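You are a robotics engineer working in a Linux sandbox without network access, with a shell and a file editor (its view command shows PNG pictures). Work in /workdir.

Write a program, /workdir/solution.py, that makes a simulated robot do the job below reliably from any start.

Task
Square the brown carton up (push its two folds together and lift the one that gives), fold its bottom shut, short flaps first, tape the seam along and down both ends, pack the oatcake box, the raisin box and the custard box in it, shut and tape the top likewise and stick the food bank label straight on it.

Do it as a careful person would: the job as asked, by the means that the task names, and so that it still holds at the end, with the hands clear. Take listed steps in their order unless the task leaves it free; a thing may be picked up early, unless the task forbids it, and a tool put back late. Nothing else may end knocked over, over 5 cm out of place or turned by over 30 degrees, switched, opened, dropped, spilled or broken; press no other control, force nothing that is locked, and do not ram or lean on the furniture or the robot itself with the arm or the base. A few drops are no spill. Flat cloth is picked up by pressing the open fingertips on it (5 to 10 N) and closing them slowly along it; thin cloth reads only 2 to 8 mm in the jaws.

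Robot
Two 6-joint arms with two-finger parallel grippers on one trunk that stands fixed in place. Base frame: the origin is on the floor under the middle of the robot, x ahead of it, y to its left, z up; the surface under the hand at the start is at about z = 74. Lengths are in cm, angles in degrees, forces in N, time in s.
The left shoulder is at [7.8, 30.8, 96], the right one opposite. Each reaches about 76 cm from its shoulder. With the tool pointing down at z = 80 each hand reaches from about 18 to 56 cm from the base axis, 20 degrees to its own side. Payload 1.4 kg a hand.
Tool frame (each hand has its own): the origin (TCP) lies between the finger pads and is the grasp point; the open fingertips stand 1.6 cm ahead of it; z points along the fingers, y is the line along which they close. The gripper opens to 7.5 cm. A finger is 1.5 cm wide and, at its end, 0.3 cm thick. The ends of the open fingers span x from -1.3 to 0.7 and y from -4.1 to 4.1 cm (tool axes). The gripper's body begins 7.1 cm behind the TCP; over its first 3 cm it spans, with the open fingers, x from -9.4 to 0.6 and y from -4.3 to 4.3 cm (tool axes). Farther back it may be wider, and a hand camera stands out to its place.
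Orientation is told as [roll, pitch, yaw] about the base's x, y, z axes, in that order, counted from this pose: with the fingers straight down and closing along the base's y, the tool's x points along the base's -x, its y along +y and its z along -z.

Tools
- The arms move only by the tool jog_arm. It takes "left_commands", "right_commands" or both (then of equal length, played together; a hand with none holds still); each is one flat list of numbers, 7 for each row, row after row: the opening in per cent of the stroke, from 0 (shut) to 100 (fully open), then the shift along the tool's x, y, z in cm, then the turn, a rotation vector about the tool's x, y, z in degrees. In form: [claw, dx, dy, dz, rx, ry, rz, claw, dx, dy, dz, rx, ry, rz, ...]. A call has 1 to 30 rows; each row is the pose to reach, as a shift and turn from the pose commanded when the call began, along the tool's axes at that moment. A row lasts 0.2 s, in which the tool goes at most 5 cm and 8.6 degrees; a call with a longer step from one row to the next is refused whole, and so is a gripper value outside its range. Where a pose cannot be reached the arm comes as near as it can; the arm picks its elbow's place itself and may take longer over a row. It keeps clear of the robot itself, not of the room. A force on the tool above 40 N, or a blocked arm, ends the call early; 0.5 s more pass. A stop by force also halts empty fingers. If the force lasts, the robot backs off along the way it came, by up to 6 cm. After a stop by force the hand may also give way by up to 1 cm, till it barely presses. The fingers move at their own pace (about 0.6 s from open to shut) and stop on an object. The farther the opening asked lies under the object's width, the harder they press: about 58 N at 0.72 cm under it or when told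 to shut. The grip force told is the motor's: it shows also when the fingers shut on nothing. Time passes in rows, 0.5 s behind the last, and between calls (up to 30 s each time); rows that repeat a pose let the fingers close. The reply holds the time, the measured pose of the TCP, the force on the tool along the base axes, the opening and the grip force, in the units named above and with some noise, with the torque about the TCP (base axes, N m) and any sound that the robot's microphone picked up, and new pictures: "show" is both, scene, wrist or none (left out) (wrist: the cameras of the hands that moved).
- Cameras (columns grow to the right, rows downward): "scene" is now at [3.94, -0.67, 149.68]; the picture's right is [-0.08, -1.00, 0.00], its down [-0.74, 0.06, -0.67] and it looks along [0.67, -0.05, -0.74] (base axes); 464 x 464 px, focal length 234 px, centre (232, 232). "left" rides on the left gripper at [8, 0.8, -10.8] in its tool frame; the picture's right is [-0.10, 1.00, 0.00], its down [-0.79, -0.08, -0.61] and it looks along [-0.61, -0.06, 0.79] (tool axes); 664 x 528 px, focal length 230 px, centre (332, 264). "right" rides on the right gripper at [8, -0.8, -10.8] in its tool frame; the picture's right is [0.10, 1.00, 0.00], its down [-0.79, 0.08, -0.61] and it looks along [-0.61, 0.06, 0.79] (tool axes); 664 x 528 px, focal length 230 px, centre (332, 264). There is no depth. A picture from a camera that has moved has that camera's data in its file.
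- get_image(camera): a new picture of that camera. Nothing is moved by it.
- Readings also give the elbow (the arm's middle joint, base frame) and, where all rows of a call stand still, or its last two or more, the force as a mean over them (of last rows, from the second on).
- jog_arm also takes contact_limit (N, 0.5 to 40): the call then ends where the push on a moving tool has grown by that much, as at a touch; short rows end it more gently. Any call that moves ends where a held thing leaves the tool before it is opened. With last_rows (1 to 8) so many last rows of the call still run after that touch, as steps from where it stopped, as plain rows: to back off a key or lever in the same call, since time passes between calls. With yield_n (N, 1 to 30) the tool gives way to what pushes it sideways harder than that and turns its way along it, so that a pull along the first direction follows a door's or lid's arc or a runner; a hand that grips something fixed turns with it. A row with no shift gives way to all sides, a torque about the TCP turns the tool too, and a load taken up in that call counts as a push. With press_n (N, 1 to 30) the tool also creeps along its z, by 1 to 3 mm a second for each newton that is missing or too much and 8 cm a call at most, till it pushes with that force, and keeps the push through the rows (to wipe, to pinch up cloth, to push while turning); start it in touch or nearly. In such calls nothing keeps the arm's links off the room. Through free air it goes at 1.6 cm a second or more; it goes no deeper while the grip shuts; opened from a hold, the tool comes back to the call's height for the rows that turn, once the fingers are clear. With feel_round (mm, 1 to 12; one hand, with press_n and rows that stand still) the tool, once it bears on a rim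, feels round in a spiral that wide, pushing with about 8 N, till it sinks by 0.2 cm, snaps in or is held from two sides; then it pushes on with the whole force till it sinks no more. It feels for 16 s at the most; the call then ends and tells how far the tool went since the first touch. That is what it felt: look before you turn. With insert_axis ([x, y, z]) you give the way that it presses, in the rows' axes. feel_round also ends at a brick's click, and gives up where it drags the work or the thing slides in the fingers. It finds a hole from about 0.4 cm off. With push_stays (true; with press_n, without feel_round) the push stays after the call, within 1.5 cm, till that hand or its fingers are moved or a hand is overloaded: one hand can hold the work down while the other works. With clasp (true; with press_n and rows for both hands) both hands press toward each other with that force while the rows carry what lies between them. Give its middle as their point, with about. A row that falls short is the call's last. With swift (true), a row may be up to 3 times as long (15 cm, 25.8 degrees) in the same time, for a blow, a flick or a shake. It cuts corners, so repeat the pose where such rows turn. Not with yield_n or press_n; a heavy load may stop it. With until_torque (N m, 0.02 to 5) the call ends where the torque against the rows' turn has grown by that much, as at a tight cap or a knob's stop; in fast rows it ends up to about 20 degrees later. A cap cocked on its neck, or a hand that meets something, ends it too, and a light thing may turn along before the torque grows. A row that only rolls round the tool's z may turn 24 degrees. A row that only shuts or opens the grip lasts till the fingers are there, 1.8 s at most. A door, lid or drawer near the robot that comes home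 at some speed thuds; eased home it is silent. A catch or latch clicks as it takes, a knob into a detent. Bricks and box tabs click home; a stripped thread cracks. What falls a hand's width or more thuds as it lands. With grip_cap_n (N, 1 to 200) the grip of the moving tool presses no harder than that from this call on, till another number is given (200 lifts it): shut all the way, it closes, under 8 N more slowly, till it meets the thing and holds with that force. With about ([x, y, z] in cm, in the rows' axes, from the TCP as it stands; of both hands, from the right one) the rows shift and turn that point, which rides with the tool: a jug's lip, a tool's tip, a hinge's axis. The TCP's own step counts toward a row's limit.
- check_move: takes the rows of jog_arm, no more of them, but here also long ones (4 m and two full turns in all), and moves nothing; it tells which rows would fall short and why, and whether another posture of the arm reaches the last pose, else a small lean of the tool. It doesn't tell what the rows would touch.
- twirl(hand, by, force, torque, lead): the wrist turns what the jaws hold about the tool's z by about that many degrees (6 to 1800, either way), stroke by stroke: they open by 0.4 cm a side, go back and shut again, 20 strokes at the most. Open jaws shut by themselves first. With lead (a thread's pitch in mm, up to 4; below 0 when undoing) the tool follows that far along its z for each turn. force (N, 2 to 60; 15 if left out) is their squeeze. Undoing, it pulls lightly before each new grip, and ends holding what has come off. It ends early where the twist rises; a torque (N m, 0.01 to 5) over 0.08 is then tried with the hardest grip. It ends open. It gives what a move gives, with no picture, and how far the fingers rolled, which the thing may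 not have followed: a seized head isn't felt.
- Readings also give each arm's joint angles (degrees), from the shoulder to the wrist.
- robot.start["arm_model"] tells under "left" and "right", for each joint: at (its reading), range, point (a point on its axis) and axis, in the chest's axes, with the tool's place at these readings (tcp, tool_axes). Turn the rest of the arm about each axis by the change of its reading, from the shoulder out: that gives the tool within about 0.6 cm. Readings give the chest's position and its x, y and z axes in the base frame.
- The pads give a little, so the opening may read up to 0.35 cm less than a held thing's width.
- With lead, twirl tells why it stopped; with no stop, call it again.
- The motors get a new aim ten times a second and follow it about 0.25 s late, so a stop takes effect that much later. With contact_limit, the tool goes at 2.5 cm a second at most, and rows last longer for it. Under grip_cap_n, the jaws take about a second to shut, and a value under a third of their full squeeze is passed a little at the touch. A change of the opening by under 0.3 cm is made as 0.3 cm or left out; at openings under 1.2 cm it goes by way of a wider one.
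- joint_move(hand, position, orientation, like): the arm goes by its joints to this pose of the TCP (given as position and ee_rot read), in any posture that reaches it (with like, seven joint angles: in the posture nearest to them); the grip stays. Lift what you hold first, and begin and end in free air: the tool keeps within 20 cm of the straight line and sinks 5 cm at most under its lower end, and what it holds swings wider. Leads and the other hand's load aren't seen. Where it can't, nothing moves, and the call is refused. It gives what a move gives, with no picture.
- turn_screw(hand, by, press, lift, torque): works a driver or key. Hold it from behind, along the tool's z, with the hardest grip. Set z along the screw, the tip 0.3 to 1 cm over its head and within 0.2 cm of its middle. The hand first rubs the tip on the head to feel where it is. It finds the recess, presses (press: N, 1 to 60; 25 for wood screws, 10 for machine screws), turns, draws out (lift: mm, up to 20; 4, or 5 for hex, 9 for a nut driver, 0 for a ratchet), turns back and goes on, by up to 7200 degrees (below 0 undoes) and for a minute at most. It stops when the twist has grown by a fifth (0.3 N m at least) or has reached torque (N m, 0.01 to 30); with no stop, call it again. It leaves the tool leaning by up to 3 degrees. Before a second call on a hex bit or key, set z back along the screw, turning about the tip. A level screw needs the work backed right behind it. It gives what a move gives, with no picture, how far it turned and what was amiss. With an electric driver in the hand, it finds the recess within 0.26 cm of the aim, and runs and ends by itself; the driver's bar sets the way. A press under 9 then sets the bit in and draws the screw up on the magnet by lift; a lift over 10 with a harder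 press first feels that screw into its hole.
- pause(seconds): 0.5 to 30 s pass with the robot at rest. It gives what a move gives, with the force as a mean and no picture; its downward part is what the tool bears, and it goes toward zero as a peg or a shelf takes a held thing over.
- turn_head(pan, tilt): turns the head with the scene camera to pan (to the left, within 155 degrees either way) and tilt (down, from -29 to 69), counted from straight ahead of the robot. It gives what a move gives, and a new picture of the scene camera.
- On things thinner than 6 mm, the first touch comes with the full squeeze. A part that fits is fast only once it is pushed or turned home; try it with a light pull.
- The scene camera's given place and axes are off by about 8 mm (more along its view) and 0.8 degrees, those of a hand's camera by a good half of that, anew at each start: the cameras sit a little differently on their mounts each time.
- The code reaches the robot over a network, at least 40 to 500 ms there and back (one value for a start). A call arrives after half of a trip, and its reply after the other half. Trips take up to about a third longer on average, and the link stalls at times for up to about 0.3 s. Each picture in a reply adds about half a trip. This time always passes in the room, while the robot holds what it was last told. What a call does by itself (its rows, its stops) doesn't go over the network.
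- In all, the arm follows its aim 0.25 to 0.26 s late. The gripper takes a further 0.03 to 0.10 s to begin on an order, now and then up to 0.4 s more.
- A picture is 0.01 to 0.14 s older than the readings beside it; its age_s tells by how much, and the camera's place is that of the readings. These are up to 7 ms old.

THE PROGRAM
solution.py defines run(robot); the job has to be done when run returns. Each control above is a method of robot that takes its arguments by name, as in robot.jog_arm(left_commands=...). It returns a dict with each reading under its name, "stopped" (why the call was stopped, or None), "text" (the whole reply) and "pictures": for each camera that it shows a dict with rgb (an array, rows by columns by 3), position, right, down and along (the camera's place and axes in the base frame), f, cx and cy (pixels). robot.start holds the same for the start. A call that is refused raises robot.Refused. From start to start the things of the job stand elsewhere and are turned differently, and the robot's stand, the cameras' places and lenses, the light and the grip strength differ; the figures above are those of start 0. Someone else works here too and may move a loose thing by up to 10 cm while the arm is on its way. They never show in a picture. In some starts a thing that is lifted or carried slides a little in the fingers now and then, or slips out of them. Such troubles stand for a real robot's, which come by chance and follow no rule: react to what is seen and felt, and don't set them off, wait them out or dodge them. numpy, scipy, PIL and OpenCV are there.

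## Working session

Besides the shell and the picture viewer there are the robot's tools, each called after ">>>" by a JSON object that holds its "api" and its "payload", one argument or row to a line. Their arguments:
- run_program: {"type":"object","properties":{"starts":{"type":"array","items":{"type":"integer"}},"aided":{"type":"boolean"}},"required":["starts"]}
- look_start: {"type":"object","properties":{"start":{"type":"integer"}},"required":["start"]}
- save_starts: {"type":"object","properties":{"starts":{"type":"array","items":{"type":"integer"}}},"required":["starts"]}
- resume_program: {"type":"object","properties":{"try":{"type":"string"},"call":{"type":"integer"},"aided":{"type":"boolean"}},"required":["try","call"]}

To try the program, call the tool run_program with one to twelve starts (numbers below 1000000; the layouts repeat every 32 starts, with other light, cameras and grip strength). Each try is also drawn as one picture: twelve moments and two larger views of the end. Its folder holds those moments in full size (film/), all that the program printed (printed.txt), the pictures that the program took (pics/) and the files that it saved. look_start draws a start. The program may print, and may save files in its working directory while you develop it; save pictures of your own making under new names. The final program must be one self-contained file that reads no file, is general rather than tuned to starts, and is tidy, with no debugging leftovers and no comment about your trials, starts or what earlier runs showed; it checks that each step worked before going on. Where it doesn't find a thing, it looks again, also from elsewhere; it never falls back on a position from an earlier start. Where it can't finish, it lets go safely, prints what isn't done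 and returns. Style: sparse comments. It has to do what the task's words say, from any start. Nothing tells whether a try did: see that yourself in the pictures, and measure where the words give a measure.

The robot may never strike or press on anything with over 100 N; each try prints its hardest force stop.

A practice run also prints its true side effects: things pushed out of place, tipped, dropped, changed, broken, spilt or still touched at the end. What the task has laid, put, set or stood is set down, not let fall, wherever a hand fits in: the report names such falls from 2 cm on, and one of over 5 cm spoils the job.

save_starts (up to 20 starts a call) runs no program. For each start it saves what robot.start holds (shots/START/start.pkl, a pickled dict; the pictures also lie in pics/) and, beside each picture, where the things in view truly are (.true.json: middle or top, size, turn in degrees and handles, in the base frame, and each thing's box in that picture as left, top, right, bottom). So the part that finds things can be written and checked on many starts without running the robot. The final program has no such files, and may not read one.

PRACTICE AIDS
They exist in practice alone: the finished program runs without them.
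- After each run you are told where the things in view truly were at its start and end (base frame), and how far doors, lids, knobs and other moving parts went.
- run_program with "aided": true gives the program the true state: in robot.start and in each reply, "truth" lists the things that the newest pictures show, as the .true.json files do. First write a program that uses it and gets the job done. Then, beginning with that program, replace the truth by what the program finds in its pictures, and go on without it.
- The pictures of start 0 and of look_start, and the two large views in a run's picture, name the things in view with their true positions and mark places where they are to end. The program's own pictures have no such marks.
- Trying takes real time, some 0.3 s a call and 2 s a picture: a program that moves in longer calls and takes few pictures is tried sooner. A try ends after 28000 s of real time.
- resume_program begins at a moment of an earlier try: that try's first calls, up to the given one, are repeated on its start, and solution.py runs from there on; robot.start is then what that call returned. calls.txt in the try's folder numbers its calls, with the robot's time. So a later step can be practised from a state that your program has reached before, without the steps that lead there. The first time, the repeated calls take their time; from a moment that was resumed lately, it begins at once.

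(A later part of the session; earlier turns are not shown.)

```bash
cd /workdir && cat src/poses.py
```

```text
# ---------------------------------------------------------------- the things, and the hands' poses on them

TABLE = 74.0
LONG, WIDE, WALL, FLAP = 11.2, 7.7, 10.1, 7.5
FLAT, TUBE, LYING = A(25.2, 37.4, 1.3), A(25.2, 22.8, 15.8), A(17.9, 22.8, 15.8)
UPTURNED, UPRIGHT = 17.7, 10.6
PINNING = (3, 0, -20), 34
BOXES = {'oatcake box': A(13, 5.6, 4), 'raisin box': A(10, 5.4, 3.6), 'custard box': A(11, 5.5, 4.2)}
LABEL, FEEDER = A(11.4, 7.6, 7.5), A(11.8, 12, 7.5)
GUN_GRIP = frame(A(cos(60), 0, -sin(60)), A(1, 0, 1))
HEAD = {'pan': 0, 'tilt': 69}
LOOKOUT = {hand: Aim((30, 36 * s, 108), lean(-35 * s, 12), TCP, grip=100) for hand, s in SIDE.items()}
HUB, ROLLER = A(12.8, 2.7, 0), A(23.4, -3.4, 0)
GUN_BALLS = np.array([[-4, 0, 0, 2.2], [0, 0, 0, 2.2], [4, 0, 0, 2.2], [*HUB, 5.6], [18, -1, 0, 3.5], [*ROLLER, 2]])


class Gun(Block):
    """The tape gun lying on its side, told by the middle of its handle."""

    def __init__(self, foot, yaw):
        super().__init__(foot, yaw, (0, 0, 0))

    def rim(self):
        return np.array([[*self.at(x, y, 2.9), r] for x, y, _, r in GUN_BALLS])

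    def gap(self, s):
        return apart(self.rim(), s)


def eased(hand, aim):
    """The aim with the tool leant outward just as far as the arm needs."""
    axis = unit(np.cross(aim.p - A(6, 30 * SIDE[hand], 0), Z))
    leant = (aim.but(R=rotv(axis * tilt) @ aim.R) for tilt in range(0, 46, 3))
    return next((a for a in leant if a.joints(hand)[1] > 3), aim)


def box_aim(box, grasp, up=0, grip=None):
    """grasp: how far the jaws sit from the middle, and their pitch, side lean and turn on the box."""
    shift, pitch, side, turn = grasp
    W = box.W @ rotv(Z * turn)
    R = W @ rpy(side, pitch, 0)
    tcp = W @ A(shift, 0, box.size[2] - 0.4 - abs(side) / 40)
    return Aim(box.at(z=up), R, -R.T @ tcp, grip=grip)


def pack_way(carton, size, count):
    """The grasp for the first, second or third box, and the jaws' way down between the standing flaps."""
    z = size[2] + 0.3
    if count == 2:
        return (-2.2, 0), [eased('left', Aim(carton.at(-3.2, -2, z + up), carton.W @ DOWN, TCP)) for up in (20, 15, 11, 6.5, 3.7)]
    x, tilt = ((-3, 8), (3.6, -13))[count]
    way = [(0, 1.5, 25, 0), (0, 1.5, 15, 0), (0, 1.5, 9.2, 0), (0.8, -1.1, 9.2, 0), (0.9, -1.2, 7.2, 2), (1, -2.2, z + 1.8, 10), (1, -2.3, z + 0.4, 10)]
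    return (0, -10), [eased('left', Aim(carton.at(x * k, y, h), carton.W @ rotv(Y * tilt * k) @ lean(-90, pitch), TCP)) for k, y, h, pitch in way]


def off_body(hand, aims, margin):
    """The first of the aims that keeps so far from the robot's base plate, or else the last."""
    def gap(aim):
        q = aim.joints(hand)[0]
        return off_plate(balls(hand, q + give(hand, q, aim.p, aim.f), (aim.grip or 0) * 0.075))

    return next((aim for aim in aims if gap(aim) > margin), aims[-1])


def drag_aim(flat, hand, z, f=(0, 0, 0)):
    R = lean(-40, 25) if hand == 'left' else lean(15, 15)
    aim = eased(hand, Aim(flat.at(-2, 14 * SIDE[hand], z), R, f=(0, 0, -6), grip=0))
    return off_body(hand, [aim.but(R=rotv(Y * tilt) @ aim.R) for tilt in range(0, 21, 2)], 2.5).but(f=f)


def pin_aim(flat, x, z, f=(0, 0, 0), pitch=None):
    """The left fingertip on the lower layer's near edge, x deep. The rising walls clear the hand only at full pitch."""
    def aim(x, pitch, f):
        return Aim(flat.at(x - 12.6, 6), flat.W @ rotv(-Y * pitch) @ rotv(-X * side) @ lean(0, 0, -90), f=flat.W @ A(*f), grip=0)

    side = np.interp(flat.at(-12.6, 6)[1], [-24, -14, -6], [28, 10, 4])
    pitches = [pitch] if pitch else range(30, 8, -2)
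    return aim(x, 0, f).but(Z * z, R=off_body('left', [aim(-1.6, p, (0, 0, -11)) for p in pitches], 0.9).R)


def raise_aim(flat, floor, angle, out=0, f=0):
    """The right fingertip on the fold that gives, with its wall raised to an angle."""
    up, r = np.interp(angle, [0, 20, 60, 90], [0, 0.8, 1.6, 0]), np.interp(angle, [60, 90], [15, 13.4])
    inward = A(0, sin(angle), cos(angle))
    p = A(np.interp(angle, [45, 100], [-10, 1.5]), -3.75 - r * cos(angle), floor + r * sin(angle))
    p -= inward * (0.35 + out) if angle > 60 else Y * out
    forward = np.interp(flat.at(-10, -18.7)[0], [28, 38], [-8, 22])
    R = rotv(X * np.interp(angle, [0, 30, 80, 140], [48, 45, 25, 20])) @ lean(0, np.interp(angle, [30, 100], [forward, 2]))
    return Aim(flat.at(*p), flat.W @ R, TIP + A(0, 0.35 * up, -up), flat.W @ (Y if angle < 90 else inward) * f, 0)


def upend_aim(lying, angle, pitch=None, depth=2.5, up=0.5, grip=0):
    """The right jaws round the upper near flap, with the carton tipped over its far edge by an angle."""
    length = lying.size[0]
    R = rotv(Y * (pitch or np.clip(angle, 27, 84))) @ frame(A(cos(30), sin(30), 0), A(sin(30), -cos(30), 0))
    return Aim(lying.at(length / 2, 0, up) + lying.W @ rotv(Y * angle) @ A(depth - length, -1.5, 15.4), lying.W @ R, TCP, grip=grip)


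def flap_axes(carton, hand, long, angle):
    """A folding flap's outward normal, and the way from its crease to its edge."""
    out = carton.W @ (-X if long else Y) * SIDE[hand]
    return np.array([out * cos(angle) + Z * sin(angle), Z * cos(angle) - out * sin(angle)])


def flap_aim(carton, hinge, hand, long, angle, out=0, push=0, down=0):
    s, axes = SIDE[hand], flap_axes(carton, hand, long, angle)
    if long:
        p = carton.at(-s * WIDE, 2 * s - 1 - (hinge == UPRIGHT), hinge) + A(0.5 + out, np.interp(angle, [30, 90], [6, 5.5])) @ axes
        tilt = np.interp(carton.foot[0], [36, 39], [54, 60]) if hinge == UPTURNED else np.interp(angle, [30, 58, 90], [54, 50, 34])
        R, at = lean(0, tilt) if s > 0 else lean(91, 57), TIP
    else:
        p = carton.at(0, s * LONG, hinge - 0.4) + A(0.3 + out, 5.5) @ axes
        R, at = lean(-s * 90, np.interp(angle, [0, 90, 135, 150], [72, 42, 28, 19])), TIP
    return Aim(p, carton.W @ R, at, -push * axes[0] - Z * down, 100 * (long and s > 0))


def hold_aim(carton, hinge, z, f=0, brace=0):
    return Aim(carton.at(0, 8.3, hinge + z), carton.W @ lean(-90, 34), f=carton.W @ A(0, -brace, -f), grip=100)


def swivel_aim(gun, up=0, grip=None):
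    return eased('right', Aim(gun.at(2, 0, 2.9 + up), gun.W @ DOWN, TCP, grip=grip))


def gun_aim(gun, up=0, grip=100):
    return Aim(gun.at(2, 0, 2.9 + up), gun.W @ GUN_GRIP, TCP, grip=grip)


def roller_aim(carton, hinge, roller, y, z, fy=0, fz=0):
    R = np.column_stack([-Z, -Y, -X]) @ GUN_GRIP
    return Aim(carton.at(0, y, hinge + z), carton.W @ R, roller, carton.W @ A(0, fy, fz), 0)


def inspect_aim(carton, hinge):
    return eased('right', Aim(carton.at(0, -LONG - 11, hinge + 3), carton.W @ lean(90, 55), TCP, grip=100))


def clasp_aim(centre, way, reach, hand, tilt, out=0, f=0, lead=0):
    """A shut fingertip on the wall whose normal heads `way` (the left hand's), or on the one opposite."""
    outward = SIDE[hand] * A(cos(way), sin(way), 0)
    p = centre + outward * (reach + 0.4 + out) + np.cross(Z, outward) * lead
    return Aim(p, lean(-SIDE[hand] * 74, tilt), f=-outward * f, grip=0)


def shove_aim(carton, hand, way, out=0):
    """A shut fingertip by the end of the near wall (way 1) or the far one (way -1)."""
    s = SIDE[hand]
    return eased(hand, Aim(carton.at(-way * (WIDE + 0.5 + out), s * 8.3, 7.5), carton.W @ lean(-s * (90 - 6 * way), 52), grip=0))


def topple_aim(carton, edge, hand, angle, out=0, f=0):
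    """A shut fingertip as a pivot on an end wall, with the carton tipped over its far edge by an angle."""
    s, k = SIDE[hand], np.interp(angle, [0, 40], [0, 1])
    W = rotv(Z * carton.yaw * (1 - k))
    p = carton.at(WIDE) * (1 - k) + edge * k + W @ rotv(Y * angle) @ A(-12.3, s * (LONG + 0.4 + out), 12)
    return Aim(p, W @ rotv(-Y * 12) @ rotv(-X * 42 * s) @ DOWN, f=-W @ Y * s * f, grip=0)


def label_aim(label, hand, depth, up=0, grip=40, tilt=68):
    return Aim(label.at(depth - 5.7, 0, 7.5 + up), label.W @ lean(0, tilt, 90 * SIDE[hand]), grip=grip)


def stick_aim(place, hand, tilt, back, up, grip=0):
    s = SIDE[hand]
    return Aim(place.at(0, s * (3.8 + back), up), place.W @ lean(-90 * s, tilt, 90 * s), grip=grip)


def rub_aim(place, hand, x, y, up, f=0):
    s = SIDE[hand]
    return Aim(place.at(x, s * y, up), place.W @ lean(-90 * s, 40), f=-Z * f, grip=0)


def spacing(a, b):
    return min(a.gap(b.rim()), b.gap(a.rim()))


def blend(a, b, t):
    return Block(a.foot + (b.foot - a.foot) * t, a.yaw + wrap(b.yaw - a.yaw, 180) * t, a.size)
```

```bash
cd /workdir && cat src/eyes.py
```

```text
# ---------------------------------------------------------------- vision

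PLATE_EDGES = 16.35, -8.2, 44.1, 85
KERNEL = np.ones((5, 5), np.uint8)


class View:
    """A picture with its camera."""

    def __init__(self, picture, mount=(0, 0, 0, 0, 0, 0)):
        self.rgb = np.asarray(picture['rgb'], np.float32)
        R = Rot.from_matrix(np.column_stack([picture[k] for k in ('right', 'down', 'along')])).as_matrix()
        self.R, self.p = R @ rotv(mount[3:]), A(*picture['position']) + R @ A(*mount[:3])
        self.f, self.centre = picture['f'], A(picture['cx'], picture['cy']) - 0.5

    def pixels(self, points):
        q = (np.asarray(points) - self.p) @ self.R
        return self.centre + self.f * q[..., :2] / np.maximum(q[..., 2:], 0.5)

    def onto(self, pixels, z):
        """Where the rays through these pixels meet a level."""
        d = (np.asarray(pixels) - self.centre) / self.f
        d = np.concatenate([d, np.ones_like(d[..., :1])], -1) @ self.R.T
        return self.p + d * (z - self.p[2]) / np.minimum(d[..., 2:], -0.01)


def sample(image, pixels):
    grid = np.float32(pixels).reshape(len(pixels), -1, 2)
    return cv2.remap(image, grid, None, cv2.INTER_LINEAR, borderMode=cv2.BORDER_REPLICATE).reshape(pixels.shape[:-1] + image.shape[2:])


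def grid(xs, ys, z):
    return np.stack(np.meshgrid(xs, ys, [z], indexing='ij'), -1)[:, :, 0]


def find_mount(picture):
    """How the scene camera sits off its given pose, from the edges of the robot's own dark base plate."""
    front, back, side, level = PLATE_EDGES
    edges = [(A(front, y, level), X) for y in np.arange(-38, 39, 1.5)]
    edges += [(A(back, s * y, level), -X) for y in np.arange(14, 39, 1.0) for s in (1, -1)]
    edges += [(A(x, s * side, level), Y * s) for x in np.r_[-6.5:0:0.4, 13.8:15.3:0.3] for s in (1, -1)]
    points, outward = np.array(edges).transpose(1, 0, 2)
    mount, t = np.zeros(6), np.linspace(-1, 1, 81)
    for reach in (3.5, 1.6, 1.2):
        view = View(picture, mount)
        pixels = view.pixels(points[:, None] + outward[:, None] * t[:, None] * reach)
        grey = sample(view.rgb.mean(2), pixels)
        dark, light = np.median(grey[:, :15], 1), np.percentile(grey[:, -25:], 60, 1)
        k = (grey > (dark + light)[:, None] / 2).argmax(1)
        good = (light > dark * 1.5) & (dark < np.median(dark) * 1.4) & (k > 5)
        found = pixels[np.arange(len(k)), k][good]

        def misfit(m):
            off = ((View(picture, m).onto(found, level) - points[good]) * outward[good]).sum(1)
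            return np.r_[off / (1 + np.abs(off) * 4) ** 0.5 / 0.6, m / A(0.5, 0.5, 1.2, 0.6, 0.6, 0.6)]

        mount = least_squares(misfit, mount).x
    return mount


def table_shade(view):
    """The table's own colour as it drifts across the picture, and on the whole."""
    h, w = view.rgb.shape[:2]
    pixels = view.pixels(grid(np.arange(22, 78, 1.5), np.arange(-70, 46, 1.5), TABLE)).reshape(-1, 2)
    pixels = pixels[((pixels > 0) & (pixels < (w - 1, h - 1))).all(1)]
    colour = np.log(sample(cv2.blur(view.rgb, (3, 3)), pixels) + 1)
    low, high = pixels.min(0), pixels.max(0)

    def terms(p):
        u, v = np.moveaxis((np.clip(p, low, high) - low) / (high - low) - 0.5, -1, 0)
        return np.stack([u * 0 + 1, u, v, u * u, u * v, v * v], -1)

    white = np.median(colour[colour[:, 2] >= np.percentile(colour[:, 2], 60)], 0)
    colour -= white
    k, M = np.zeros((6, 3)), terms(pixels)
    for limit in (0.2, 0.12, 0.07, 0.05):
        off = colour - M @ k
        good = (np.abs(off.mean(1)) < limit * 1.5) & (np.ptp(off, axis=1) < limit * 0.7)
        k = np.linalg.solve(M[good].T @ M[good] + np.diag([0.1, 0.3, 0.3, 0.6, 0.6, 0.6]), M[good].T @ colour[good])
    return np.exp(white + terms(np.stack(np.meshgrid(np.arange(w), np.arange(h)), -1)) @ k), np.exp(white + colour[good].mean(0))


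def ramp(v, low, high):
    return np.clip((v - low) / (high - low), 0, 1)


def colours(shade):
    """How much each pixel looks like each of the job's materials, from 0 to 1."""
    r, g, b = np.moveaxis(shade, -1, 0)
    total = r + g + b + 0.25
    red, yellow = (r - g) / total, (g - b) / total
    warm = ramp(red + yellow, 0.02, 0.115) * ramp(yellow - 0.25 * red, -0.01, 0.015)
    raisin = ramp(yellow - red, 0.04, 0.1) * ramp(yellow, 0.04, 0.09)
    return {'oatcake box': ramp(-red - yellow, 0.03, 0.11) * ramp(-yellow, 0.01, 0.04),
            'raisin box': raisin,
            'custard box': ramp(red, 0.02, 0.07) * ramp(-yellow - 0.1 * red, -0.005, 0.012),
            'red': ramp(red - yellow, 0.07, 0.16) * ramp(yellow + 0.12 * red, -0.005, 0.012),
            'card': warm * (1 - raisin),
            'warmth': red + yellow,
            'dark': ramp(total, 3, 1.4) * ramp(red + yellow, 0.04, 0.02),
            'table': ramp(total, 2.5, 2.9) * ramp(np.abs(red) + np.abs(yellow), 0.04, 0.025) * ramp(red, -0.02, -0.008)}


def blobs(mask, join=1):
    """The pixels of each patch in a mask, largest first."""
    solid = np.uint8(mask > 0.5)
    count, labels = cv2.connectedComponents(cv2.dilate(solid, np.ones((join, join), np.uint8)))
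    return sorted((np.argwhere((labels == i) & (solid > 0))[:, ::-1] for i in range(1, count)), key=len, reverse=True)


def fingers(shade):
    mask = colours(shade)
    return np.uint8((shade.max(2) < 0.5) & (mask['dark'] > 0.7) & (mask['oatcake box'] < 0.5))


def find_hand_mount(picture, white, arm):
    """How a hand's camera sits off its given place, from the tips of the open fingers."""
    view = View(picture)
    dark = cv2.medianBlur(fingers(cv2.blur(view.rgb, (3, 3)) / np.float32(white)), 5)
    tips, found = [arm.point(A(0.15, s * 4, 1.6)) for s in (1, -1)], []
    for u, v in np.int32(view.pixels(tips)):
        pixels = max(blobs(dark[v - 22:v + 45, u - 30:u + 30]), key=len, default=np.zeros((1, 2)))
        found.append(pixels[pixels[:, 1] < pixels[:, 1].min() + 3].mean(0) + (u - 30, v - 22))
    fit = least_squares(lambda m: np.r_[(View(picture, (*m, 0, 0, 0)).pixels(tips) - found).ravel(), m * 2], np.zeros(3))
    return np.r_[fit.x * (fit.cost < 25), 0, 0, 0]


def paint(shape, outlines, zoom=1, holes=0):
    """Fills the hulls of some sets of pixels; the last ones may be holes."""
    canvas = np.zeros(shape[:2], np.uint8)
    for i, pixels in enumerate(outlines):
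        points = np.int32(np.clip((np.asarray(pixels) + 0.5) * zoom - 0.5, -9e3, 9e3) * 16)
        cv2.fillConvexPoly(canvas, cv2.convexHull(points), int(i < len(outlines) - holes), shift=4)
    return canvas


def match(view, mask, model, starts, steps, seen, holes=0):
    """Moves a model of convex solids until its outline fits a mask; returns its numbers and the share that fits."""
    pixels = np.vstack([view.pixels(solid) for start in starts for solid in model(*start)])
    margin = max(np.ptp(pixels, axis=0).max() * 0.3, 8)
    low = np.int32(np.clip(pixels.min(0) - margin, 0, A(*mask.shape[::-1]) - 2))
    high = np.int32(np.maximum(pixels.max(0) + margin, low + 2))
    window = np.s_[low[1]:high[1], low[0]:high[0]]
    zoom = int(np.clip(380 / (high - low).max(), 1, 6))
    gain = (2 * mask[window] - 1) * seen[window]
    gain = cv2.resize(cv2.GaussianBlur(np.float32(gain), (0, 0), 0.9), None, fx=zoom, fy=zoom)

    def cover(numbers):
        return paint(gain.shape, [view.pixels(solid) - low for solid in model(*numbers)], zoom, holes)

    def score(numbers):
        canvas = cover(numbers)
        return cv2.mean(gain, canvas)[0] * cv2.countNonZero(canvas)

    def climb(numbers, sizes):
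        best = score(numbers)
        for size in sizes:
            for _ in range(12):
                moves = [numbers + s * size * step for step in np.diag(steps) for s in (1, -1)]
                moves += [(a + b) - numbers for a, b in combinations(sorted(moves, key=score)[-3:], 2)]
                top, move = max(((score(m), m) for m in moves), key=lambda m: m[0])
                if top <= best:
                    break
                best, numbers = top, move
        return best, numbers

    rough = sorted((A(*start) for start in starts), key=score)[-3:]
    numbers = climb(max((climb(start, (1, 0.5)) for start in rough), key=lambda m: m[0])[1], (0.25, 0.12, 0.06))[1]
    inside, patch = cover(numbers) > 0, gain > 0
    return numbers, (inside & patch).sum() / max((inside & (gain < 0) | patch).sum(), 1)


def filled(mask, pixels):
    """A patch with its print and its holes filled in."""
    hull = paint(mask.shape, [pixels])
    return np.maximum(mask * cv2.dilate(hull, np.ones((3, 3), np.uint8)), cv2.erode(hull, np.ones((3, 3), np.uint8)))


def cuboid(size):
    return lambda x, y, yaw: [Block((x, y, TABLE), yaw, size - A(0.5, 0.5, 0)).corners()]


def drum(gun, radius, levels):
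    return [gun.at(HUB[0] + radius * cos(a), HUB[1] + radius * sin(a), z) for a in range(0, 360, 30) for z in levels]


def red_parts(x, y, yaw):
    gun = Gun((x, y, TABLE), yaw)
    return [drum(gun, 3.7, [5.6]), Block(gun.at(0.4, 0, 1.6), yaw, (12.4, 2.1, 2.6)).corners()]


def feeder_parts(x, y, yaw):
    """The feeder's body, and the white part of the label on it."""
    label = Block((x, y, TABLE), yaw, LABEL)
    return [Block(label.at(2.6), yaw, FEEDER).corners(), Block(label.at(-1.1, 0, 7.5), yaw, (9.2, 7.6, 0)).corners()]


def tube_parts(x, y, yaw, angle):
    tube, angle = Block((x, y, TABLE), yaw, TUBE), max(angle, 15)
    return [[tube.at(u, v - up * cos(angle), up * sin(angle) + 0.4 * (up > 0)) for u in (-12.3, 12.3) for v in (-11.1, 11.1) for up in (0, 15.2)]]


class Form:
    """A state of the carton: its size, and a model of its outline with the numbers to try."""

    def __init__(self, size, model=None, turns=range(-90, 90, 15), more=((),)):
        self.size, self.model, self.starts = size, model or cuboid(size), [(yaw, *m) for yaw in turns for m in more]


def standing(hinge, short, long):
    def parts(x, y, yaw):
        body = Block((x, y, TABLE), yaw, (2 * WIDE - 0.1, 2 * LONG - 0.1, hinge + 0.2))
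        flaps = [[body.at(s * (WIDE - r * sin(long)), v, hinge + r * cos(long)) for v in (-11, 11) for r in (0, FLAP)] for s in (1, -1)]
        flaps += [[body.at(u, s * (LONG - r * sin(short)), hinge + r * cos(short)) for u in (-7.5, 7.5) for r in (0, 7)] for s in (1, -1)]
        return [body.corners(), *flaps]

    return Form(A(2 * WIDE + 0.4, 2 * LONG + 0.4, hinge + max(FLAP * cos(long), 0.3)), parts)


FLAT_FORM, LYING_FORM = Form(FLAT, cuboid(FLAT - (0.1, 0.4, 0.3))), Form(LYING, turns=range(-45, 46, 15))
TUBE_FORM = Form(TUBE, tube_parts, range(-30, 31, 15), [(a,) for a in (30, 60, 90)])


def unfolded(carton, form):
    """The outline that a flat or opened carton has when flat, and how far its wall stands up."""
    return (carton, 0) if form is FLAT_FORM else (Block(carton.at(0, -7.6), carton.yaw, FLAT), carton.angle)


class Sight:
    """What one picture shows of the job's things; the finders give None for what they can't make out."""

    def __init__(self, view, white, arms=()):
        self.view, self.shade = view, view.rgb / np.float32(white)
        self.mask = colours(self.shade)
        self.seen = np.ones(view.rgb.shape[:2], np.uint8)
        for *centre, radius in arms:
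            depth = (A(*centre) - view.p) @ view.R[:, 2]
            if depth > radius:
                cv2.circle(self.seen, tuple(map(int, view.pixels(A(*centre)))), int(view.f * (radius + 0.7) / depth + 1), 0, -1)

    def area(self, points):
        return paint(self.seen.shape, [self.view.pixels(points)])

    def share(self, kind, points):
        return sample(self.mask[kind], self.view.pixels(np.array(points)))

    def patches(self, kind, region, least, join=0.3, seen=1):
        """Patches of a material within a region, at least so many square cm large."""
        def scale(p):
            return max((p - self.view.p) @ self.view.R[:, 2], 5) / self.view.f

        found = blobs(self.mask[kind] * self.area(region.corners()) * self.seen * seen, int(join / scale(region.foot)) + 1)
        return [p for p in found if len(p) * scale(self.view.onto(p.mean(0), TABLE + 3)) ** 2 > least]

    def table(self):
        """The table's front and left edge."""
        xs, ys = np.arange(45, 15, -0.25), np.arange(38, 75, 0.25)
        front = cv2.blur(self.share('table', grid(xs, np.arange(-55, 44, 0.25), TABLE)), (48, 3))
        edge = xs[np.argmin(front.max(1) > 0.8)] + 0.6
        side = self.share('table', grid(np.arange(edge + 3, edge + 45), ys, TABLE))
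        return edge, ys[np.argmin(side.mean(0) > 0.35)] - 0.3

    def box(self, name, region):
        for pixels in self.patches(name, region, 10, 2)[:2]:
            x, y, _ = self.view.onto(pixels.mean(0), TABLE + 2.5)
            starts = [(x, y, yaw) for yaw in range(0, 180, 15)]
            (x, y, yaw), fit = match(self.view, filled(self.mask[name], pixels), cuboid(BOXES[name]), starts, (0.6, 0.6, 8), self.seen)
            if fit > 0.7:
                return Block((x, y, TABLE), wrap(yaw, 180), BOXES[name])
        return None

    def gun(self, region):
        patches = self.patches('red', region, 5)[:3]
        places = [self.view.onto(p.mean(0), TABLE + 4.5) for p in patches]
        starts = [(*a[:2], heading(b - a) - 12) for a, b in permutations(places, 2)]
        starts += [(*(a - rotv(Z * yaw) @ X * 6)[:2], yaw) for a in places for yaw in range(-180, 180, 20)]
        if starts:
            mask = self.mask['red'] * cv2.dilate(paint(self.seen.shape, patches), KERNEL)
            (x, y, yaw), fit = match(self.view, mask, red_parts, starts, (1, 1, 5), self.seen)
            if fit > 0.65:
                return Gun((x, y, TABLE), wrap(yaw))
        return None

    def label(self, region):
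        """The label on its feeder."""
        seen = self.seen * (self.mask['card'] < 0.5)
        for pixels in self.patches('dark', region, 50, 0.8)[:3]:
            x, y, _ = self.view.onto(pixels.mean(0), TABLE + 4)
            starts = [(x - 2, y, a) for a in range(-60, 61, 15)]
            mask = self.mask['dark'] * cv2.dilate(paint(seen.shape, [pixels]), KERNEL)
            (x, y, yaw), fit = match(self.view, mask, feeder_parts, starts, (1, 1, 8), seen, 1)
            white = self.area(feeder_parts(x, y, yaw)[1])
            if fit > 0.6 and cv2.mean(seen, white)[0] > 0.7 and cv2.mean(mask, white * seen)[0] < 0.4:
                return Block((x, y, TABLE), yaw, LABEL)
        return None

    def card(self, region, gun, form, guess=None):
        """The carton in a given form, with how well that fits; what the gun's roll covers is left out."""
        seen = self.seen * (1 - self.area(drum(gun, 6.2, (0, 5.8)))) if gun else self.seen
        patches = self.patches('card', region, 60, 0.3, seen)
        if not patches:
            return None
        x, y, _ = guess.foot if guess else self.view.onto(patches[0].mean(0), TABLE + form.size[2] / 2)
        near = self.area(Block((x, y, TABLE), 0, (46, 54, form.size[2])).corners())
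        mask = cv2.morphologyEx(self.mask['card'] * near, cv2.MORPH_CLOSE, KERNEL)
        starts = [(x + u, y + v, *start) for start in form.starts for u, v in ((-2, 0), (1, 0), (0, 4), (0, -4))]
        if guess:
            starts = [(*guess.foot[:2], guess.yaw, *start[1:]) for start in form.starts[-1:]]
        numbers = match(self.view, mask, form.model, starts, (1.5, 1.5, 6, 6)[:len(starts[0])], seen)[0]
        outline = paint(seen.shape, [self.view.pixels(part) for part in form.model(*numbers)])
        patch = np.zeros_like(seen)
        patch[tuple(patches[0].T[::-1])] = 1
        agreed = outline * np.maximum(cv2.dilate(np.uint8(mask > 0.5), KERNEL[:3, :3]), cv2.erode(outline, KERNEL, iterations=2))
        carton = Block((*numbers[:2], TABLE), wrap(numbers[2], 180), form.size)
        carton.angle, carton.fit = numbers[-1], (agreed * seen).sum() / max((np.maximum(patch, outline) * seen).sum(), 1)
        return carton

    def tape(self, points, bare):
        """Which points look browner than the bare card does."""
        return self.share('warmth', points) > max(np.median(self.share('warmth', bare)), 0.08) * 1.24

    def taped(self, carton, height, side):
        """The share of one half of the seam that has tape on both its sides."""
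        def strip(*xs):
            return [[carton.at(x, side * y, height) for x in xs] for y in np.arange(0.3, 10.1, 0.5)]

        return np.all([self.tape(strip(0.8 * s, 1.1 * s, 1.4 * s), strip(-5.5, 5.5)).any(1) for s in (1, -1)], 0).mean()

    def tape_down(self, carton, hinge):
        """How far the tape reaches down the right end wall."""
        def strip(*xs):
            return [[carton.at(x, -LONG, hinge + z) for x in xs] for z in np.arange(1, -6, -0.2)]

        return (self.tape(strip(*np.arange(-6, 6, 0.2)), strip(-5.5, 5.5)[15:]).sum(1) * 0.2 > 3).sum() * 0.2

    def roller(self, guess):
        """The middle of the roller, from the strip of tape that runs over it."""
        xs, ys = np.arange(-6, 6, 0.15), np.arange(4.5, -4.5, -0.15)
        strip = self.share('card', grid(xs, ys, 1.4) + guess)
        wide = strip.sum(0) * 0.15 > 2.5
        k = np.argmax(wide[1:] > wide[:-1]) + 1
        run = strip[:, k + 3:k + 9].mean(1) if 1 < k < len(ys) - 9 else xs * 0
        if not 3.5 < run.sum() * 0.15 < 7:
            return None
        return guess + A(xs @ run / run.sum(), ys[k] - 1.8, 0)

    def label_end(self, guess, side):
        """The free end of the held label, against the card below it; the hand is on the given side."""
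        xs, ys = np.arange(-6, 6, 0.15), np.arange(-4, 4, 0.15)
        paper = 1 - self.share('card', [[guess.at(x, side * y) for y in ys] for x in xs])
        k = np.argmax(paper.sum(0) * 0.15 > 4.5)
        run = paper[:, k + 2:k + 6].mean(1) if 0 < k < len(ys) - 9 else xs * 0
        if not 6 < run.sum() * 0.15 < 9.5:
            return None
        middle = xs @ run / run.sum() - 0.5
        rows = np.abs(xs - middle) < 3.1
        slope, y = np.polyfit(xs[rows] - middle, side * (ys[k + 8] - paper[rows, :k + 8].sum(1) * 0.15), 1)
        return Block(guess.at(middle, y), guess.yaw + heading((1, slope)), LABEL)

    def stuck_label(self, carton, place):
        def model(x, y, yaw):
            return [Block((x, y, place.foot[2]), yaw, (LABEL[1], LABEL[0], 0)).corners()]

        top = cv2.erode(self.area(carton.corners()[4:]), KERNEL[:3, :3])
        (x, y, yaw), fit = match(self.view, 1 - self.mask['card'], model, [(*place.foot[:2], place.yaw)], (0.6, 0.6, 4), top)
        return Block((x, y, place.foot[2]), yaw, LABEL) if fit > 0.75 else None
```

```bash
cd /workdir && sed -n 1,400p src/job.py
```

```text
# ---------------------------------------------------------------- looking and recovering

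class Worker(Body):
    def __init__(self, robot):
        super().__init__(robot)
        self.table = Block((65, -10, TABLE - 10), 0, (90, 150, 10))
        self.things, self.packed, self.put_down = {}, [], None
        self.form, self.hinge = FLAT_FORM, UPTURNED
        self.label = self.gun_home = self.feeder_home = self.holder = None
        pictures = robot.start['pictures']
        self.white = {hand: table_shade(View(pictures[hand]))[1] for hand in HANDS}
        self.mount = {hand: find_hand_mount(pictures[hand], self.white[hand], self.arm[hand]) for hand in HANDS}

    def blocks(self, *without):
        return [self.table] + [b for name, b in self.things.items() if name not in without]

    def slack(self, hand, aims, *without):
        """The least room, in cm, that these aims leave to the joints' limits and to things not meant to be touched."""
        least = np.inf
        for aim in aims:
            q, margin = aim.joints(hand)
            if margin < 0:
                return margin - 10
            s = balls(hand, q, (aim.grip or 0) * 0.075)
            asked = balls(hand, q + give(hand, q, aim.p, aim.f)) if aim.f.any() else s
            least = min(least, margin / 3, off_plate(s), off_plate(asked), *(b.gap(s) for b in self.blocks(*without)[1:]))
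        return least

    def go(self, left=None, right=None, **options):
        if not self.move(left, right, **options):
            raise Trouble('an arm was stopped')

    def one(self, hand, aims, **options):
        self.go(**{hand: aims}, **options)

    def both(self, aims, **options):
        self.go(*map(aims, HANDS), **options)

    def leave(self, hand):
        way, self.arm[hand].way_out = self.arm[hand].way_out, []
        self.one(hand, way, step=1.5)

    def wait(self, seconds):
        self.take(self.robot.pause(seconds=seconds))

    def look(self):
        view = View(self.robot.get_image(camera='scene')['pictures']['scene'], self.mount['scene'])
        arms = np.vstack([self.shape(h, ik(h, arm.p, arm.R)[0]) for h, arm in self.arm.items()])
        self.sight = Sight(view, table_shade(view)[0], arms)
        return self.sight

    def peer(self, hand):
        """A look through a hand's camera, with the dark fingers left out."""
        sight = Sight(View(self.robot.get_image(camera=hand)['pictures'][hand], self.mount[hand]), self.white[hand])
        arm = self.arm[hand]
        wedge = sight.area([arm.point(A(0.7, s * (arm.width / 2 + y), z)) for s in (1, -1) for y, z in ((1, 2.4), (6, -6), (6, -13))])
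        sight.seen = 1 - cv2.dilate(cv2.medianBlur(fingers(sight.shade), 15), KERNEL) * wedge
        return sight

    def seek(self, name, finder):
        """Finds a thing in the newest picture, or else from other places."""
        found = finder(self.sight)
        for pan, tilt in ((25, 62), (-25, 62)):
            if found is None:
                self.take(self.robot.turn_head(pan=pan, tilt=tilt))
                found = finder(self.look())
                self.take(self.robot.turn_head(**HEAD))
        for hand in HANDS:
            if found is None:
                self.travel(**{hand: LOOKOUT[hand]})
                found = finder(self.peer(hand))
                self.rest()
        if found is None:
            raise Trouble(f'the {name} is not to be seen as it should be')
        return found

    def survey(self):
        self.rest()
        self.look()
        for name in BOXES:
            if name not in self.packed:
                self.things[name] = self.seek(name, lambda sight: sight.box(name, self.top))
        self.things['gun'] = self.seek('tape gun', lambda sight: sight.gun(self.top))
        self.find_label(self.label is None)
        note(self, 'survey')

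    def find_label(self, needed):
        def finder(sight):
            return sight.label(Block((self.edge + 36, self.side - 50, TABLE), 0, (36, 100, 5)))

        self.label = self.seek('label', finder) if needed else finder(self.sight) or self.label
        self.things['feeder'] = Block(self.label.at(1.4), self.label.yaw, (14.2, 12, 7.6))

    def likeliest(self, sight, forms):
        fits = [(sight.card(self.top, self.things.get('gun'), form), form) for form in forms]
        return max((f for f in fits if f[0] and f[0].fit > 0.88), key=lambda f: f[0].fit, default=None)

    def find_carton(self, *forms):
        """Surveys the table and finds the carton in the form it last had, or in the likeliest of those given."""
        self.survey()
        self.things['carton'], self.form = self.seek('carton', lambda sight: self.likeliest(sight, forms or [self.form]))
        note(self, 'carton')
        return self.things['carton']

    def expect(self, place, form=None):
        self.form = form or self.form
        self.things['carton'] = Block(place.foot, place.yaw, self.form.size)

    def unmoved(self, name, old, new, within):
        note(self, 'unmoved', name, new and (new.foot - old.foot)[:2], new and round(wrap(new.yaw - old.yaw, 180), 1), getattr(new, 'fit', ''))
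        if new is None or norm(new.foot - old.foot) > within or abs(wrap(new.yaw - old.yaw, 180)) > 5 * within:
            raise Trouble(f'the {name} has moved')
        return new

    def confirm_carton(self):
        carton = self.things['carton']
        self.unmoved('carton', carton, self.look().card(self.top, self.things.get('gun'), self.form, carton), 1.6)

    def back_off(self):
        """Sets down what a hand still holds and takes both hands clear."""
        for hand, arm in self.arm.items():
            if arm.width < 1 and arm.load:
                arm.held = arm.load = self.put_down = None
            way, arm.way_out = arm.way_out, []
            if not way and norm(arm.p - REST[hand].p) > 4:
                grip = arm.grip if arm.held is not None or arm.grip < 5 and arm.width < 0.15 else min(100, arm.width / 0.075 + 30)
                here = Aim(arm.p, arm.R, TCP, grip=grip)
                backward = -arm.R[:, 2] * (arm.held is None)
                options = [here.but(by) for by in (backward * 5 + Z * 3, backward * 2 + Z * 5, Z * 5, Z * 2)]
                way = [here, next((aim for aim in options if self.slack(hand, [aim], *self.things) > 0), here)]
            if way:
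                self.move(**{hand: way}, step=1.2)
        for _ in range(3):
            try:
                return self.put_down and self.put_down()
            except Trouble as trouble:
                print(f'setting down: {trouble}')

    def attempt(self, step, *args, tries=4):
        for left in reversed(range(tries)):
            try:
                return step(*args)
            except Trouble as trouble:
                print(f'{step.__name__}: {trouble}')
                self.back_off()
                if not left:
                    raise


# ---------------------------------------------------------------- the job

class Job(Worker):
    def begin(self):
        self.rest()
        self.mount['scene'] = find_mount(self.take(self.robot.turn_head(**HEAD))['pictures']['scene'])
        self.edge, self.side = self.look().table()
        self.top = Block((self.edge + 26, self.side - 63, TABLE), 0, (52, 126, 5))
        self.find_carton()

    def make_room(self):
        """Eases the label feeder back a little where it leaves the carton too little room."""
        for _ in range(3):
            self.find_carton()
            label, self.feeder_home = self.label, self.feeder_home or self.label
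            by = min(56 - self.things['feeder'].corners()[:, 0].min(), 4 - norm(label.foot - self.feeder_home.foot))
            if by < 0.7:
                return
            way = (-3, 4), (-2.5, -4.5), (1, -4.5), (3.2, -4.5)
            ways = [(hand, [label_aim(label, hand, *at, 0, tilt) for at in way]) for hand in HANDS for tilt in (60, 54)]
            hand, way = max(ways, key=lambda way: min(self.slack(*way, 'feeder'), 2))
            arm, along = self.arm[hand], label.W @ X
            self.travel(**{hand: way[0]})
            self.one(hand, way[1:3], step=2)
            self.steady(hand)
            arm.way_out = way[2::-1]
            self.one(hand, way[3], step=0.6)
            start, push = arm.point(), 4
            while push < 26 and (moved := (arm.point() - start) @ along) < by - 0.4:
                push += 2 * (moved < 0.6) + 0.8
                self.one(hand, way[3].but(along * moved, p=start, f=along * push), step=0.5)
                note(self, 'feeder', 'food bank label', moved, push)
            self.leave(hand)

    @property
    def spot(self):
        """Where the carton is worked on."""
        limit = self.things['feeder'].corners()[:, 0].min() - 15
        return Block((max(min(39, limit), self.edge + 9), -1, TABLE), 0, self.form.size)

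    # ------------------------------------------------------------ boxes

    def grasps(self, name, options):
        box, rated = self.things[name], []
        for grasp in options:
            aims = [box_aim(box, grasp, up, 100) for up in (0, 5)]
            if min(aim.joints('left')[1] for aim in aims) > 3:
                room = min(self.slack('left', aims[:1], name), 0.5)
                rated.append((abs(grasp[0]) * 3 + abs(grasp[1]) / 2 + abs(grasp[2]) * 2 - room * 25, room, grasp))
        return [grasp for _, room, grasp in sorted(rated) if room > -0.8]

    def lift_box(self, name, grasp):
        box = self.things[name]
        self.travel(box_aim(box, grasp, 5, 100))
        self.go(box_aim(box, grasp, 3.2))
        box = blend(box, self.unmoved(name, box, self.peer('left').box(name, Block(box.foot, 0, (24, 24, 4))), 2.4), 0.9)
        self.go(box_aim(box, grasp, 2.8))
        self.steady('left')
        self.go(box_aim(box, grasp), step=1)
        if self.left.p[2] > self.left.aim.point(TCP)[2] + 1:
            raise Trouble(f'a finger came down on the {name}')
        self.go(box_aim(box, grasp, grip=0), hold=5, grip_cap_n=12)
        note(self, 'box', name, self.left.width)
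        if abs(self.left.width - box.size[1]) > 0.7:
            raise Trouble(f'missed the {name}')
        del self.things[name]
        aim = self.left.aim
        along = aim.R.T @ box.W
        self.left.held = np.array([[*(aim.at + along @ A(x, 0, 2)), 3] for x in np.linspace(-1, 1, 3) * (box.size[0] / 2 - 2)])
        self.left.load, self.put_down = (1.2, aim.at), lambda: self.set_box(name, box, grasp)
        self.go(box_aim(box, grasp, 5.5), step=2)

    def release(self, by):
        self.left.held = self.left.load = self.put_down = None
        self.go(self.left.aim.but(grip=min(100, (self.left.width + by) / 0.075)), hold=3)

    def set_box(self, name, place, grasp):
        self.travel(box_aim(place, grasp, 5.5))
        self.go([box_aim(place, grasp, 1.5), box_aim(place, grasp, -0.2)], step=1.2)
        self.release(1.7)
        self.things[name] = place
        self.go(box_aim(place, grasp, 5))

    def parking(self, name, grasp, handy):
        """A free place at the left for a box held so; if handy, one where an upright hand can take it again."""
        box, level = self.things[name], (grasp[0], grasp[1], 0, grasp[3])
        others = self.blocks(name)[1:] + [Block((50, -16.5, TABLE), 0, (70, 80, 5))]
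        places = [Block((x, y, TABLE), yaw, box.size) for x in np.arange(max(self.edge + 4.5, 27), 64, 1.5)
                  for y in np.arange(self.side - 4.5, 28, -1) for yaw in (0, 90, 180, -90)]
        for place in sorted(places, key=lambda b: b.foot[0] - b.foot[1] + abs(wrap(b.yaw - box.yaw)) / 40):
            rim = place.rim()
            if rim[:, 0].min() < self.edge + 1.5 or rim[:, 1].max() > self.side - 1.5 or min(b.gap(rim) for b in others) < 2.7:
                continue
            slack = [self.slack('left', [box_aim(place, g, up, 97) for up in (0, 5.5)], name)
                     for g in (level, (0, 0, 0, 0), (0, 0, 0, 180))]
            if slack[0] > 0.5 and (not handy or max(slack[1:]) > 0.5):
                return place, level
        return None

    def park(self, name):
        options = [(shift, pitch, side, turn) for turn in (0, 180) for shift in (0, 2, -2)
                   for pitch in range(-50, 51, 10) for side in (0, 8, -8, 16, -16, 24, -24)]
        for handy, grasp in product((True, False), self.grasps(name, options)[:6]):
            found = self.parking(name, grasp, handy)
            if found:
                self.lift_box(name, grasp)
                self.set_box(name, *found)
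                return True
        return False

    def clear_table(self):
        zone = Block((38, -14.5, TABLE), 0, (46, 80, 5))
        for _ in range(6):
            self.find_carton()
            names = [name for name in BOXES if name in self.things and zone.gap(self.things[name].rim()) < 0]
            if not names:
                return
            if not any(self.park(name) for name in sorted(names, key=lambda name: -self.things[name].foot[1])):
                break
        raise Trouble('no way to move the boxes aside')

    # ------------------------------------------------------------ squaring up

    def opening_slack(self, flat):
        swept = Block(flat.at(0, 6), flat.yaw, (25.2, 49.4, 15))
        room = min(spacing(b, swept) for name, b in self.things.items() if name != 'carton')
        room = min(room, flat.at(-14, 6)[0] - self.edge, flat.corners()[:, 0].min() - self.edge + 2)
        if room < 0:
            return room - 3
        tube = Block(flat.at(0, 7.6), flat.yaw, TUBE)
        left = [pin_aim(flat, -1.6, 5), pin_aim(flat, -1.6, 0, (0, 0, -11)), pin_aim(flat, 1, 0.35, *PINNING)]
        right = [raise_aim(flat, 0.2, a, out) for a, out in ((0, 2.5), (45, 0), (90, 0), (140, 0))]
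        right += [upend_aim(tube, 0, *more, grip=100) for more in ((45, -2.5), (27, 2.5, 0))]
        return min(room, self.slack('left', left, 'carton'), self.slack('right', right, 'carton'))

    def flat_place(self, flat):
        places = [Block((x, y, TABLE), yaw, FLAT) for x in np.arange(35, 54, 1.0) for y in range(-26, -3, 2) for yaw in range(-20, 21, 5)]
        places.sort(key=lambda b: norm(b.foot - flat.foot) + abs(b.yaw - flat.yaw) / 6 + abs(b.yaw) / 4 + abs(b.foot[1] + 13) / 3)
        best = -np.inf, None
        for place in places:
            best = max(best, (self.opening_slack(place), place), key=lambda b: b[0])
            if best[0] > 1.5:
                break
        return best

    def drag(self, flat, place):
        self.travel(*(drag_aim(flat, h, 6) for h in HANDS))
        self.confirm_carton()
        self.both(lambda h: drag_aim(flat, h, 0.2), step=1.5)
        z = {h: self.arm[h].point()[2] - TABLE for h in HANDS}
        way = [blend(flat, place, t) for t in np.linspace(0, 1, 5)]
        pull = {h: unit(drag_aim(place, h, 0).p - drag_aim(flat, h, 0).p + 1e-3) * 3 - Z * 6 for h in HANDS}
        self.both(lambda h: [drag_aim(flat, h, z[h], -Z * 6)] + [drag_aim(b, h, z[h], pull[h]) for b in way], step=1.2)
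        self.both(lambda h: [drag_aim(place, h, z[h], -Z * 3), drag_aim(place, h, z[h]), drag_aim(place, h, 6)])
        self.expect(place)

    def lay_out(self):
        """Slides the flat carton to where both hands can open it."""
        for _ in range(3):
            flat = self.things['carton']
            slack, place = self.flat_place(flat)
            note(self, 'lay', place.foot, place.yaw, slack, self.opening_slack(flat))
            if self.opening_slack(flat) > min(slack - 0.5, 0.7) and abs(flat.yaw) < 22:
                return
            self.drag(flat, place)
            self.find_carton()

    def pin(self, flat):
        """Gets the left fingertip onto the lower layer; returns the table's height as the right one reads it."""
        over = raise_aim(flat, 0, 0, 2.5)
        self.travel(pin_aim(flat, -1.6, 5), over.but(Z * 8))
        self.confirm_carton()
        self.go(pin_aim(flat, -1.6, -0.8), over.but(-Z * 0.6), step=1.2)
        z, floor = (self.arm[h].point()[2] - TABLE for h in HANDS)
        self.go(pin_aim(flat, -1.6, z, (0, 0, -11)))
        bare, x = self.left.point()[2], 1.0
        self.left.way_out = [pin_aim(flat, *more) for more in ((x, z + 0.7), (-1.5, z + 2), (-1.5, 7))]
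        for up in (0.6, 0.85, 0.4):
            self.go([pin_aim(flat, x - 2.5, z + up + 0.4), pin_aim(flat, x - 1.8, z + up)], step=0.6)
            self.steady('left', within=0.12)
            self.go(pin_aim(flat, x, z + up), step=0.5)
            self.go(pin_aim(flat, x, z + 0.35, (0, 0, -11)))
            note(self, 'pin', round(self.left.point()[2] - bare, 2))
            if 0.12 < self.left.point()[2] - bare < 0.55:
                self.go(pin_aim(flat, x, z + 0.35, *PINNING), turn=3)
                note(self, 'pinned')
                return floor
            self.go(pin_aim(flat, x, z + 1.2))
            x += 0.5
        raise Trouble('found no hold on the lower layer')

    def see_fold(self):
        """The carton's outline when flat, and how far its wall stands up, with the hands on it."""
        carton, self.form = self.likeliest(self.look(), (FLAT_FORM, TUBE_FORM)) or (None, self.form)
        if carton is None:
            raise Trouble('lost sight of the carton')
        self.things['carton'] = carton
        note(self, 'carton')
        return unfolded(carton, self.form)

    def square_up(self):
        flat, angle = unfolded(self.find_carton(FLAT_FORM, TUBE_FORM), self.form)
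        if angle > 85:
            return
        if self.form is FLAT_FORM:
            self.lay_out()
            flat = self.things['carton']
        floor = self.pin(flat)
        flat, angle = self.see_fold()
        self.go(right=[raise_aim(flat, floor + 0.25, max(angle - 20, 0), out) for out in (2, -2.4)], step=0.6)
        touch = (self.right.aim.p - self.right.point()) @ flat.W @ Y - 2 if angle < 5 else 0
        note(self, 'under', touch)
        self.go(right=[raise_aim(flat, floor, max(a, angle - 20), touch * (1 - a / 90), 6) for a in (0, 3, 10, 20, 30, 45, 60)], step=1.2)
        note(self, 'raised')
        if self.see_fold()[1] < 40:
            raise Trouble('the fold did not come up')
        bend = 135
        for _ in range(3):
            self.go(right=[raise_aim(flat, floor, a, 0, 4) for a in np.linspace(75, bend, 6)], step=1.2)
            note(self, 'bent', bend)
            self.wait(8)
            self.go(right=[raise_aim(flat, floor, a, 1) for a in (bend - 10, 112, 100)] + [raise_aim(flat, floor, 88, 5)], step=1.5)
            angle = self.see_fold()[1]
            if not 55 < angle < 88:
                break
            bend = min(bend + (91 - angle) * 1.5, 152)
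        self.go(right=self.right.aim.but((0, -3, 3)))
        self.leave('left')
        if unfolded(self.find_carton(FLAT_FORM, TUBE_FORM), self.form)[1] < 84:
            raise Trouble('the carton is not square')

    def tip_up(self, lying, spot):
        """Takes the lying carton by its upper near flap, draws it upright and carries it to the spot."""
        near = Block(lying.at(spot.foot[0] - lying.at(lying.size[0] / 2 + WIDE)[0]), lying.yaw, lying.size)
        goal = Block(spot.at(-lying.size[0] / 2 - WIDE), spot.yaw, lying.size)
        self.travel(right=upend_aim(lying, 0, 50, -3, grip=100).but((0, -3, 2)))
        self.confirm_carton()
        self.go(right=[upend_aim(lying, 0, 45, -2.5, 0, 100), upend_aim(lying, 0, up=0, grip=100)], step=2)
        self.go(right=[upend_aim(lying, 0, up=0, grip=45), upend_aim(lying, 10, grip=32), upend_aim(lying, 20, grip=20)], step=1.5)
        self.go(right=upend_aim(lying, 20), hold=4, grip_cap_n=20)
        note(self, 'pinched', self.right.width)
        if not 0.1 < self.right.width < 1:
            raise Trouble('missed the flap')
        self.go(right=[upend_aim(blend(lying, near, min((a - 20) / 40, 1)), a, up=a / 55) for a in range(27, 91, 9)], step=2, turn=3)
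        note(self, 'stood')
        self.go(right=[upend_aim(near, 90, up=2.6), upend_aim(goal, 90, up=2.6)], step=1.2, turn=3)
        note(self, 'carried')
        self.go(right=[upend_aim(goal, 90, up=0.3), upend_aim(goal, 90, up=0.3, grip=50)], step=1, hold=2)
        self.go(right=[upend_aim(goal, 90, 70, -2.5, grip=70), upend_aim(goal, 90, 55, -3.5, grip=70).but((-2, -5, 0))], step=1.5)
```

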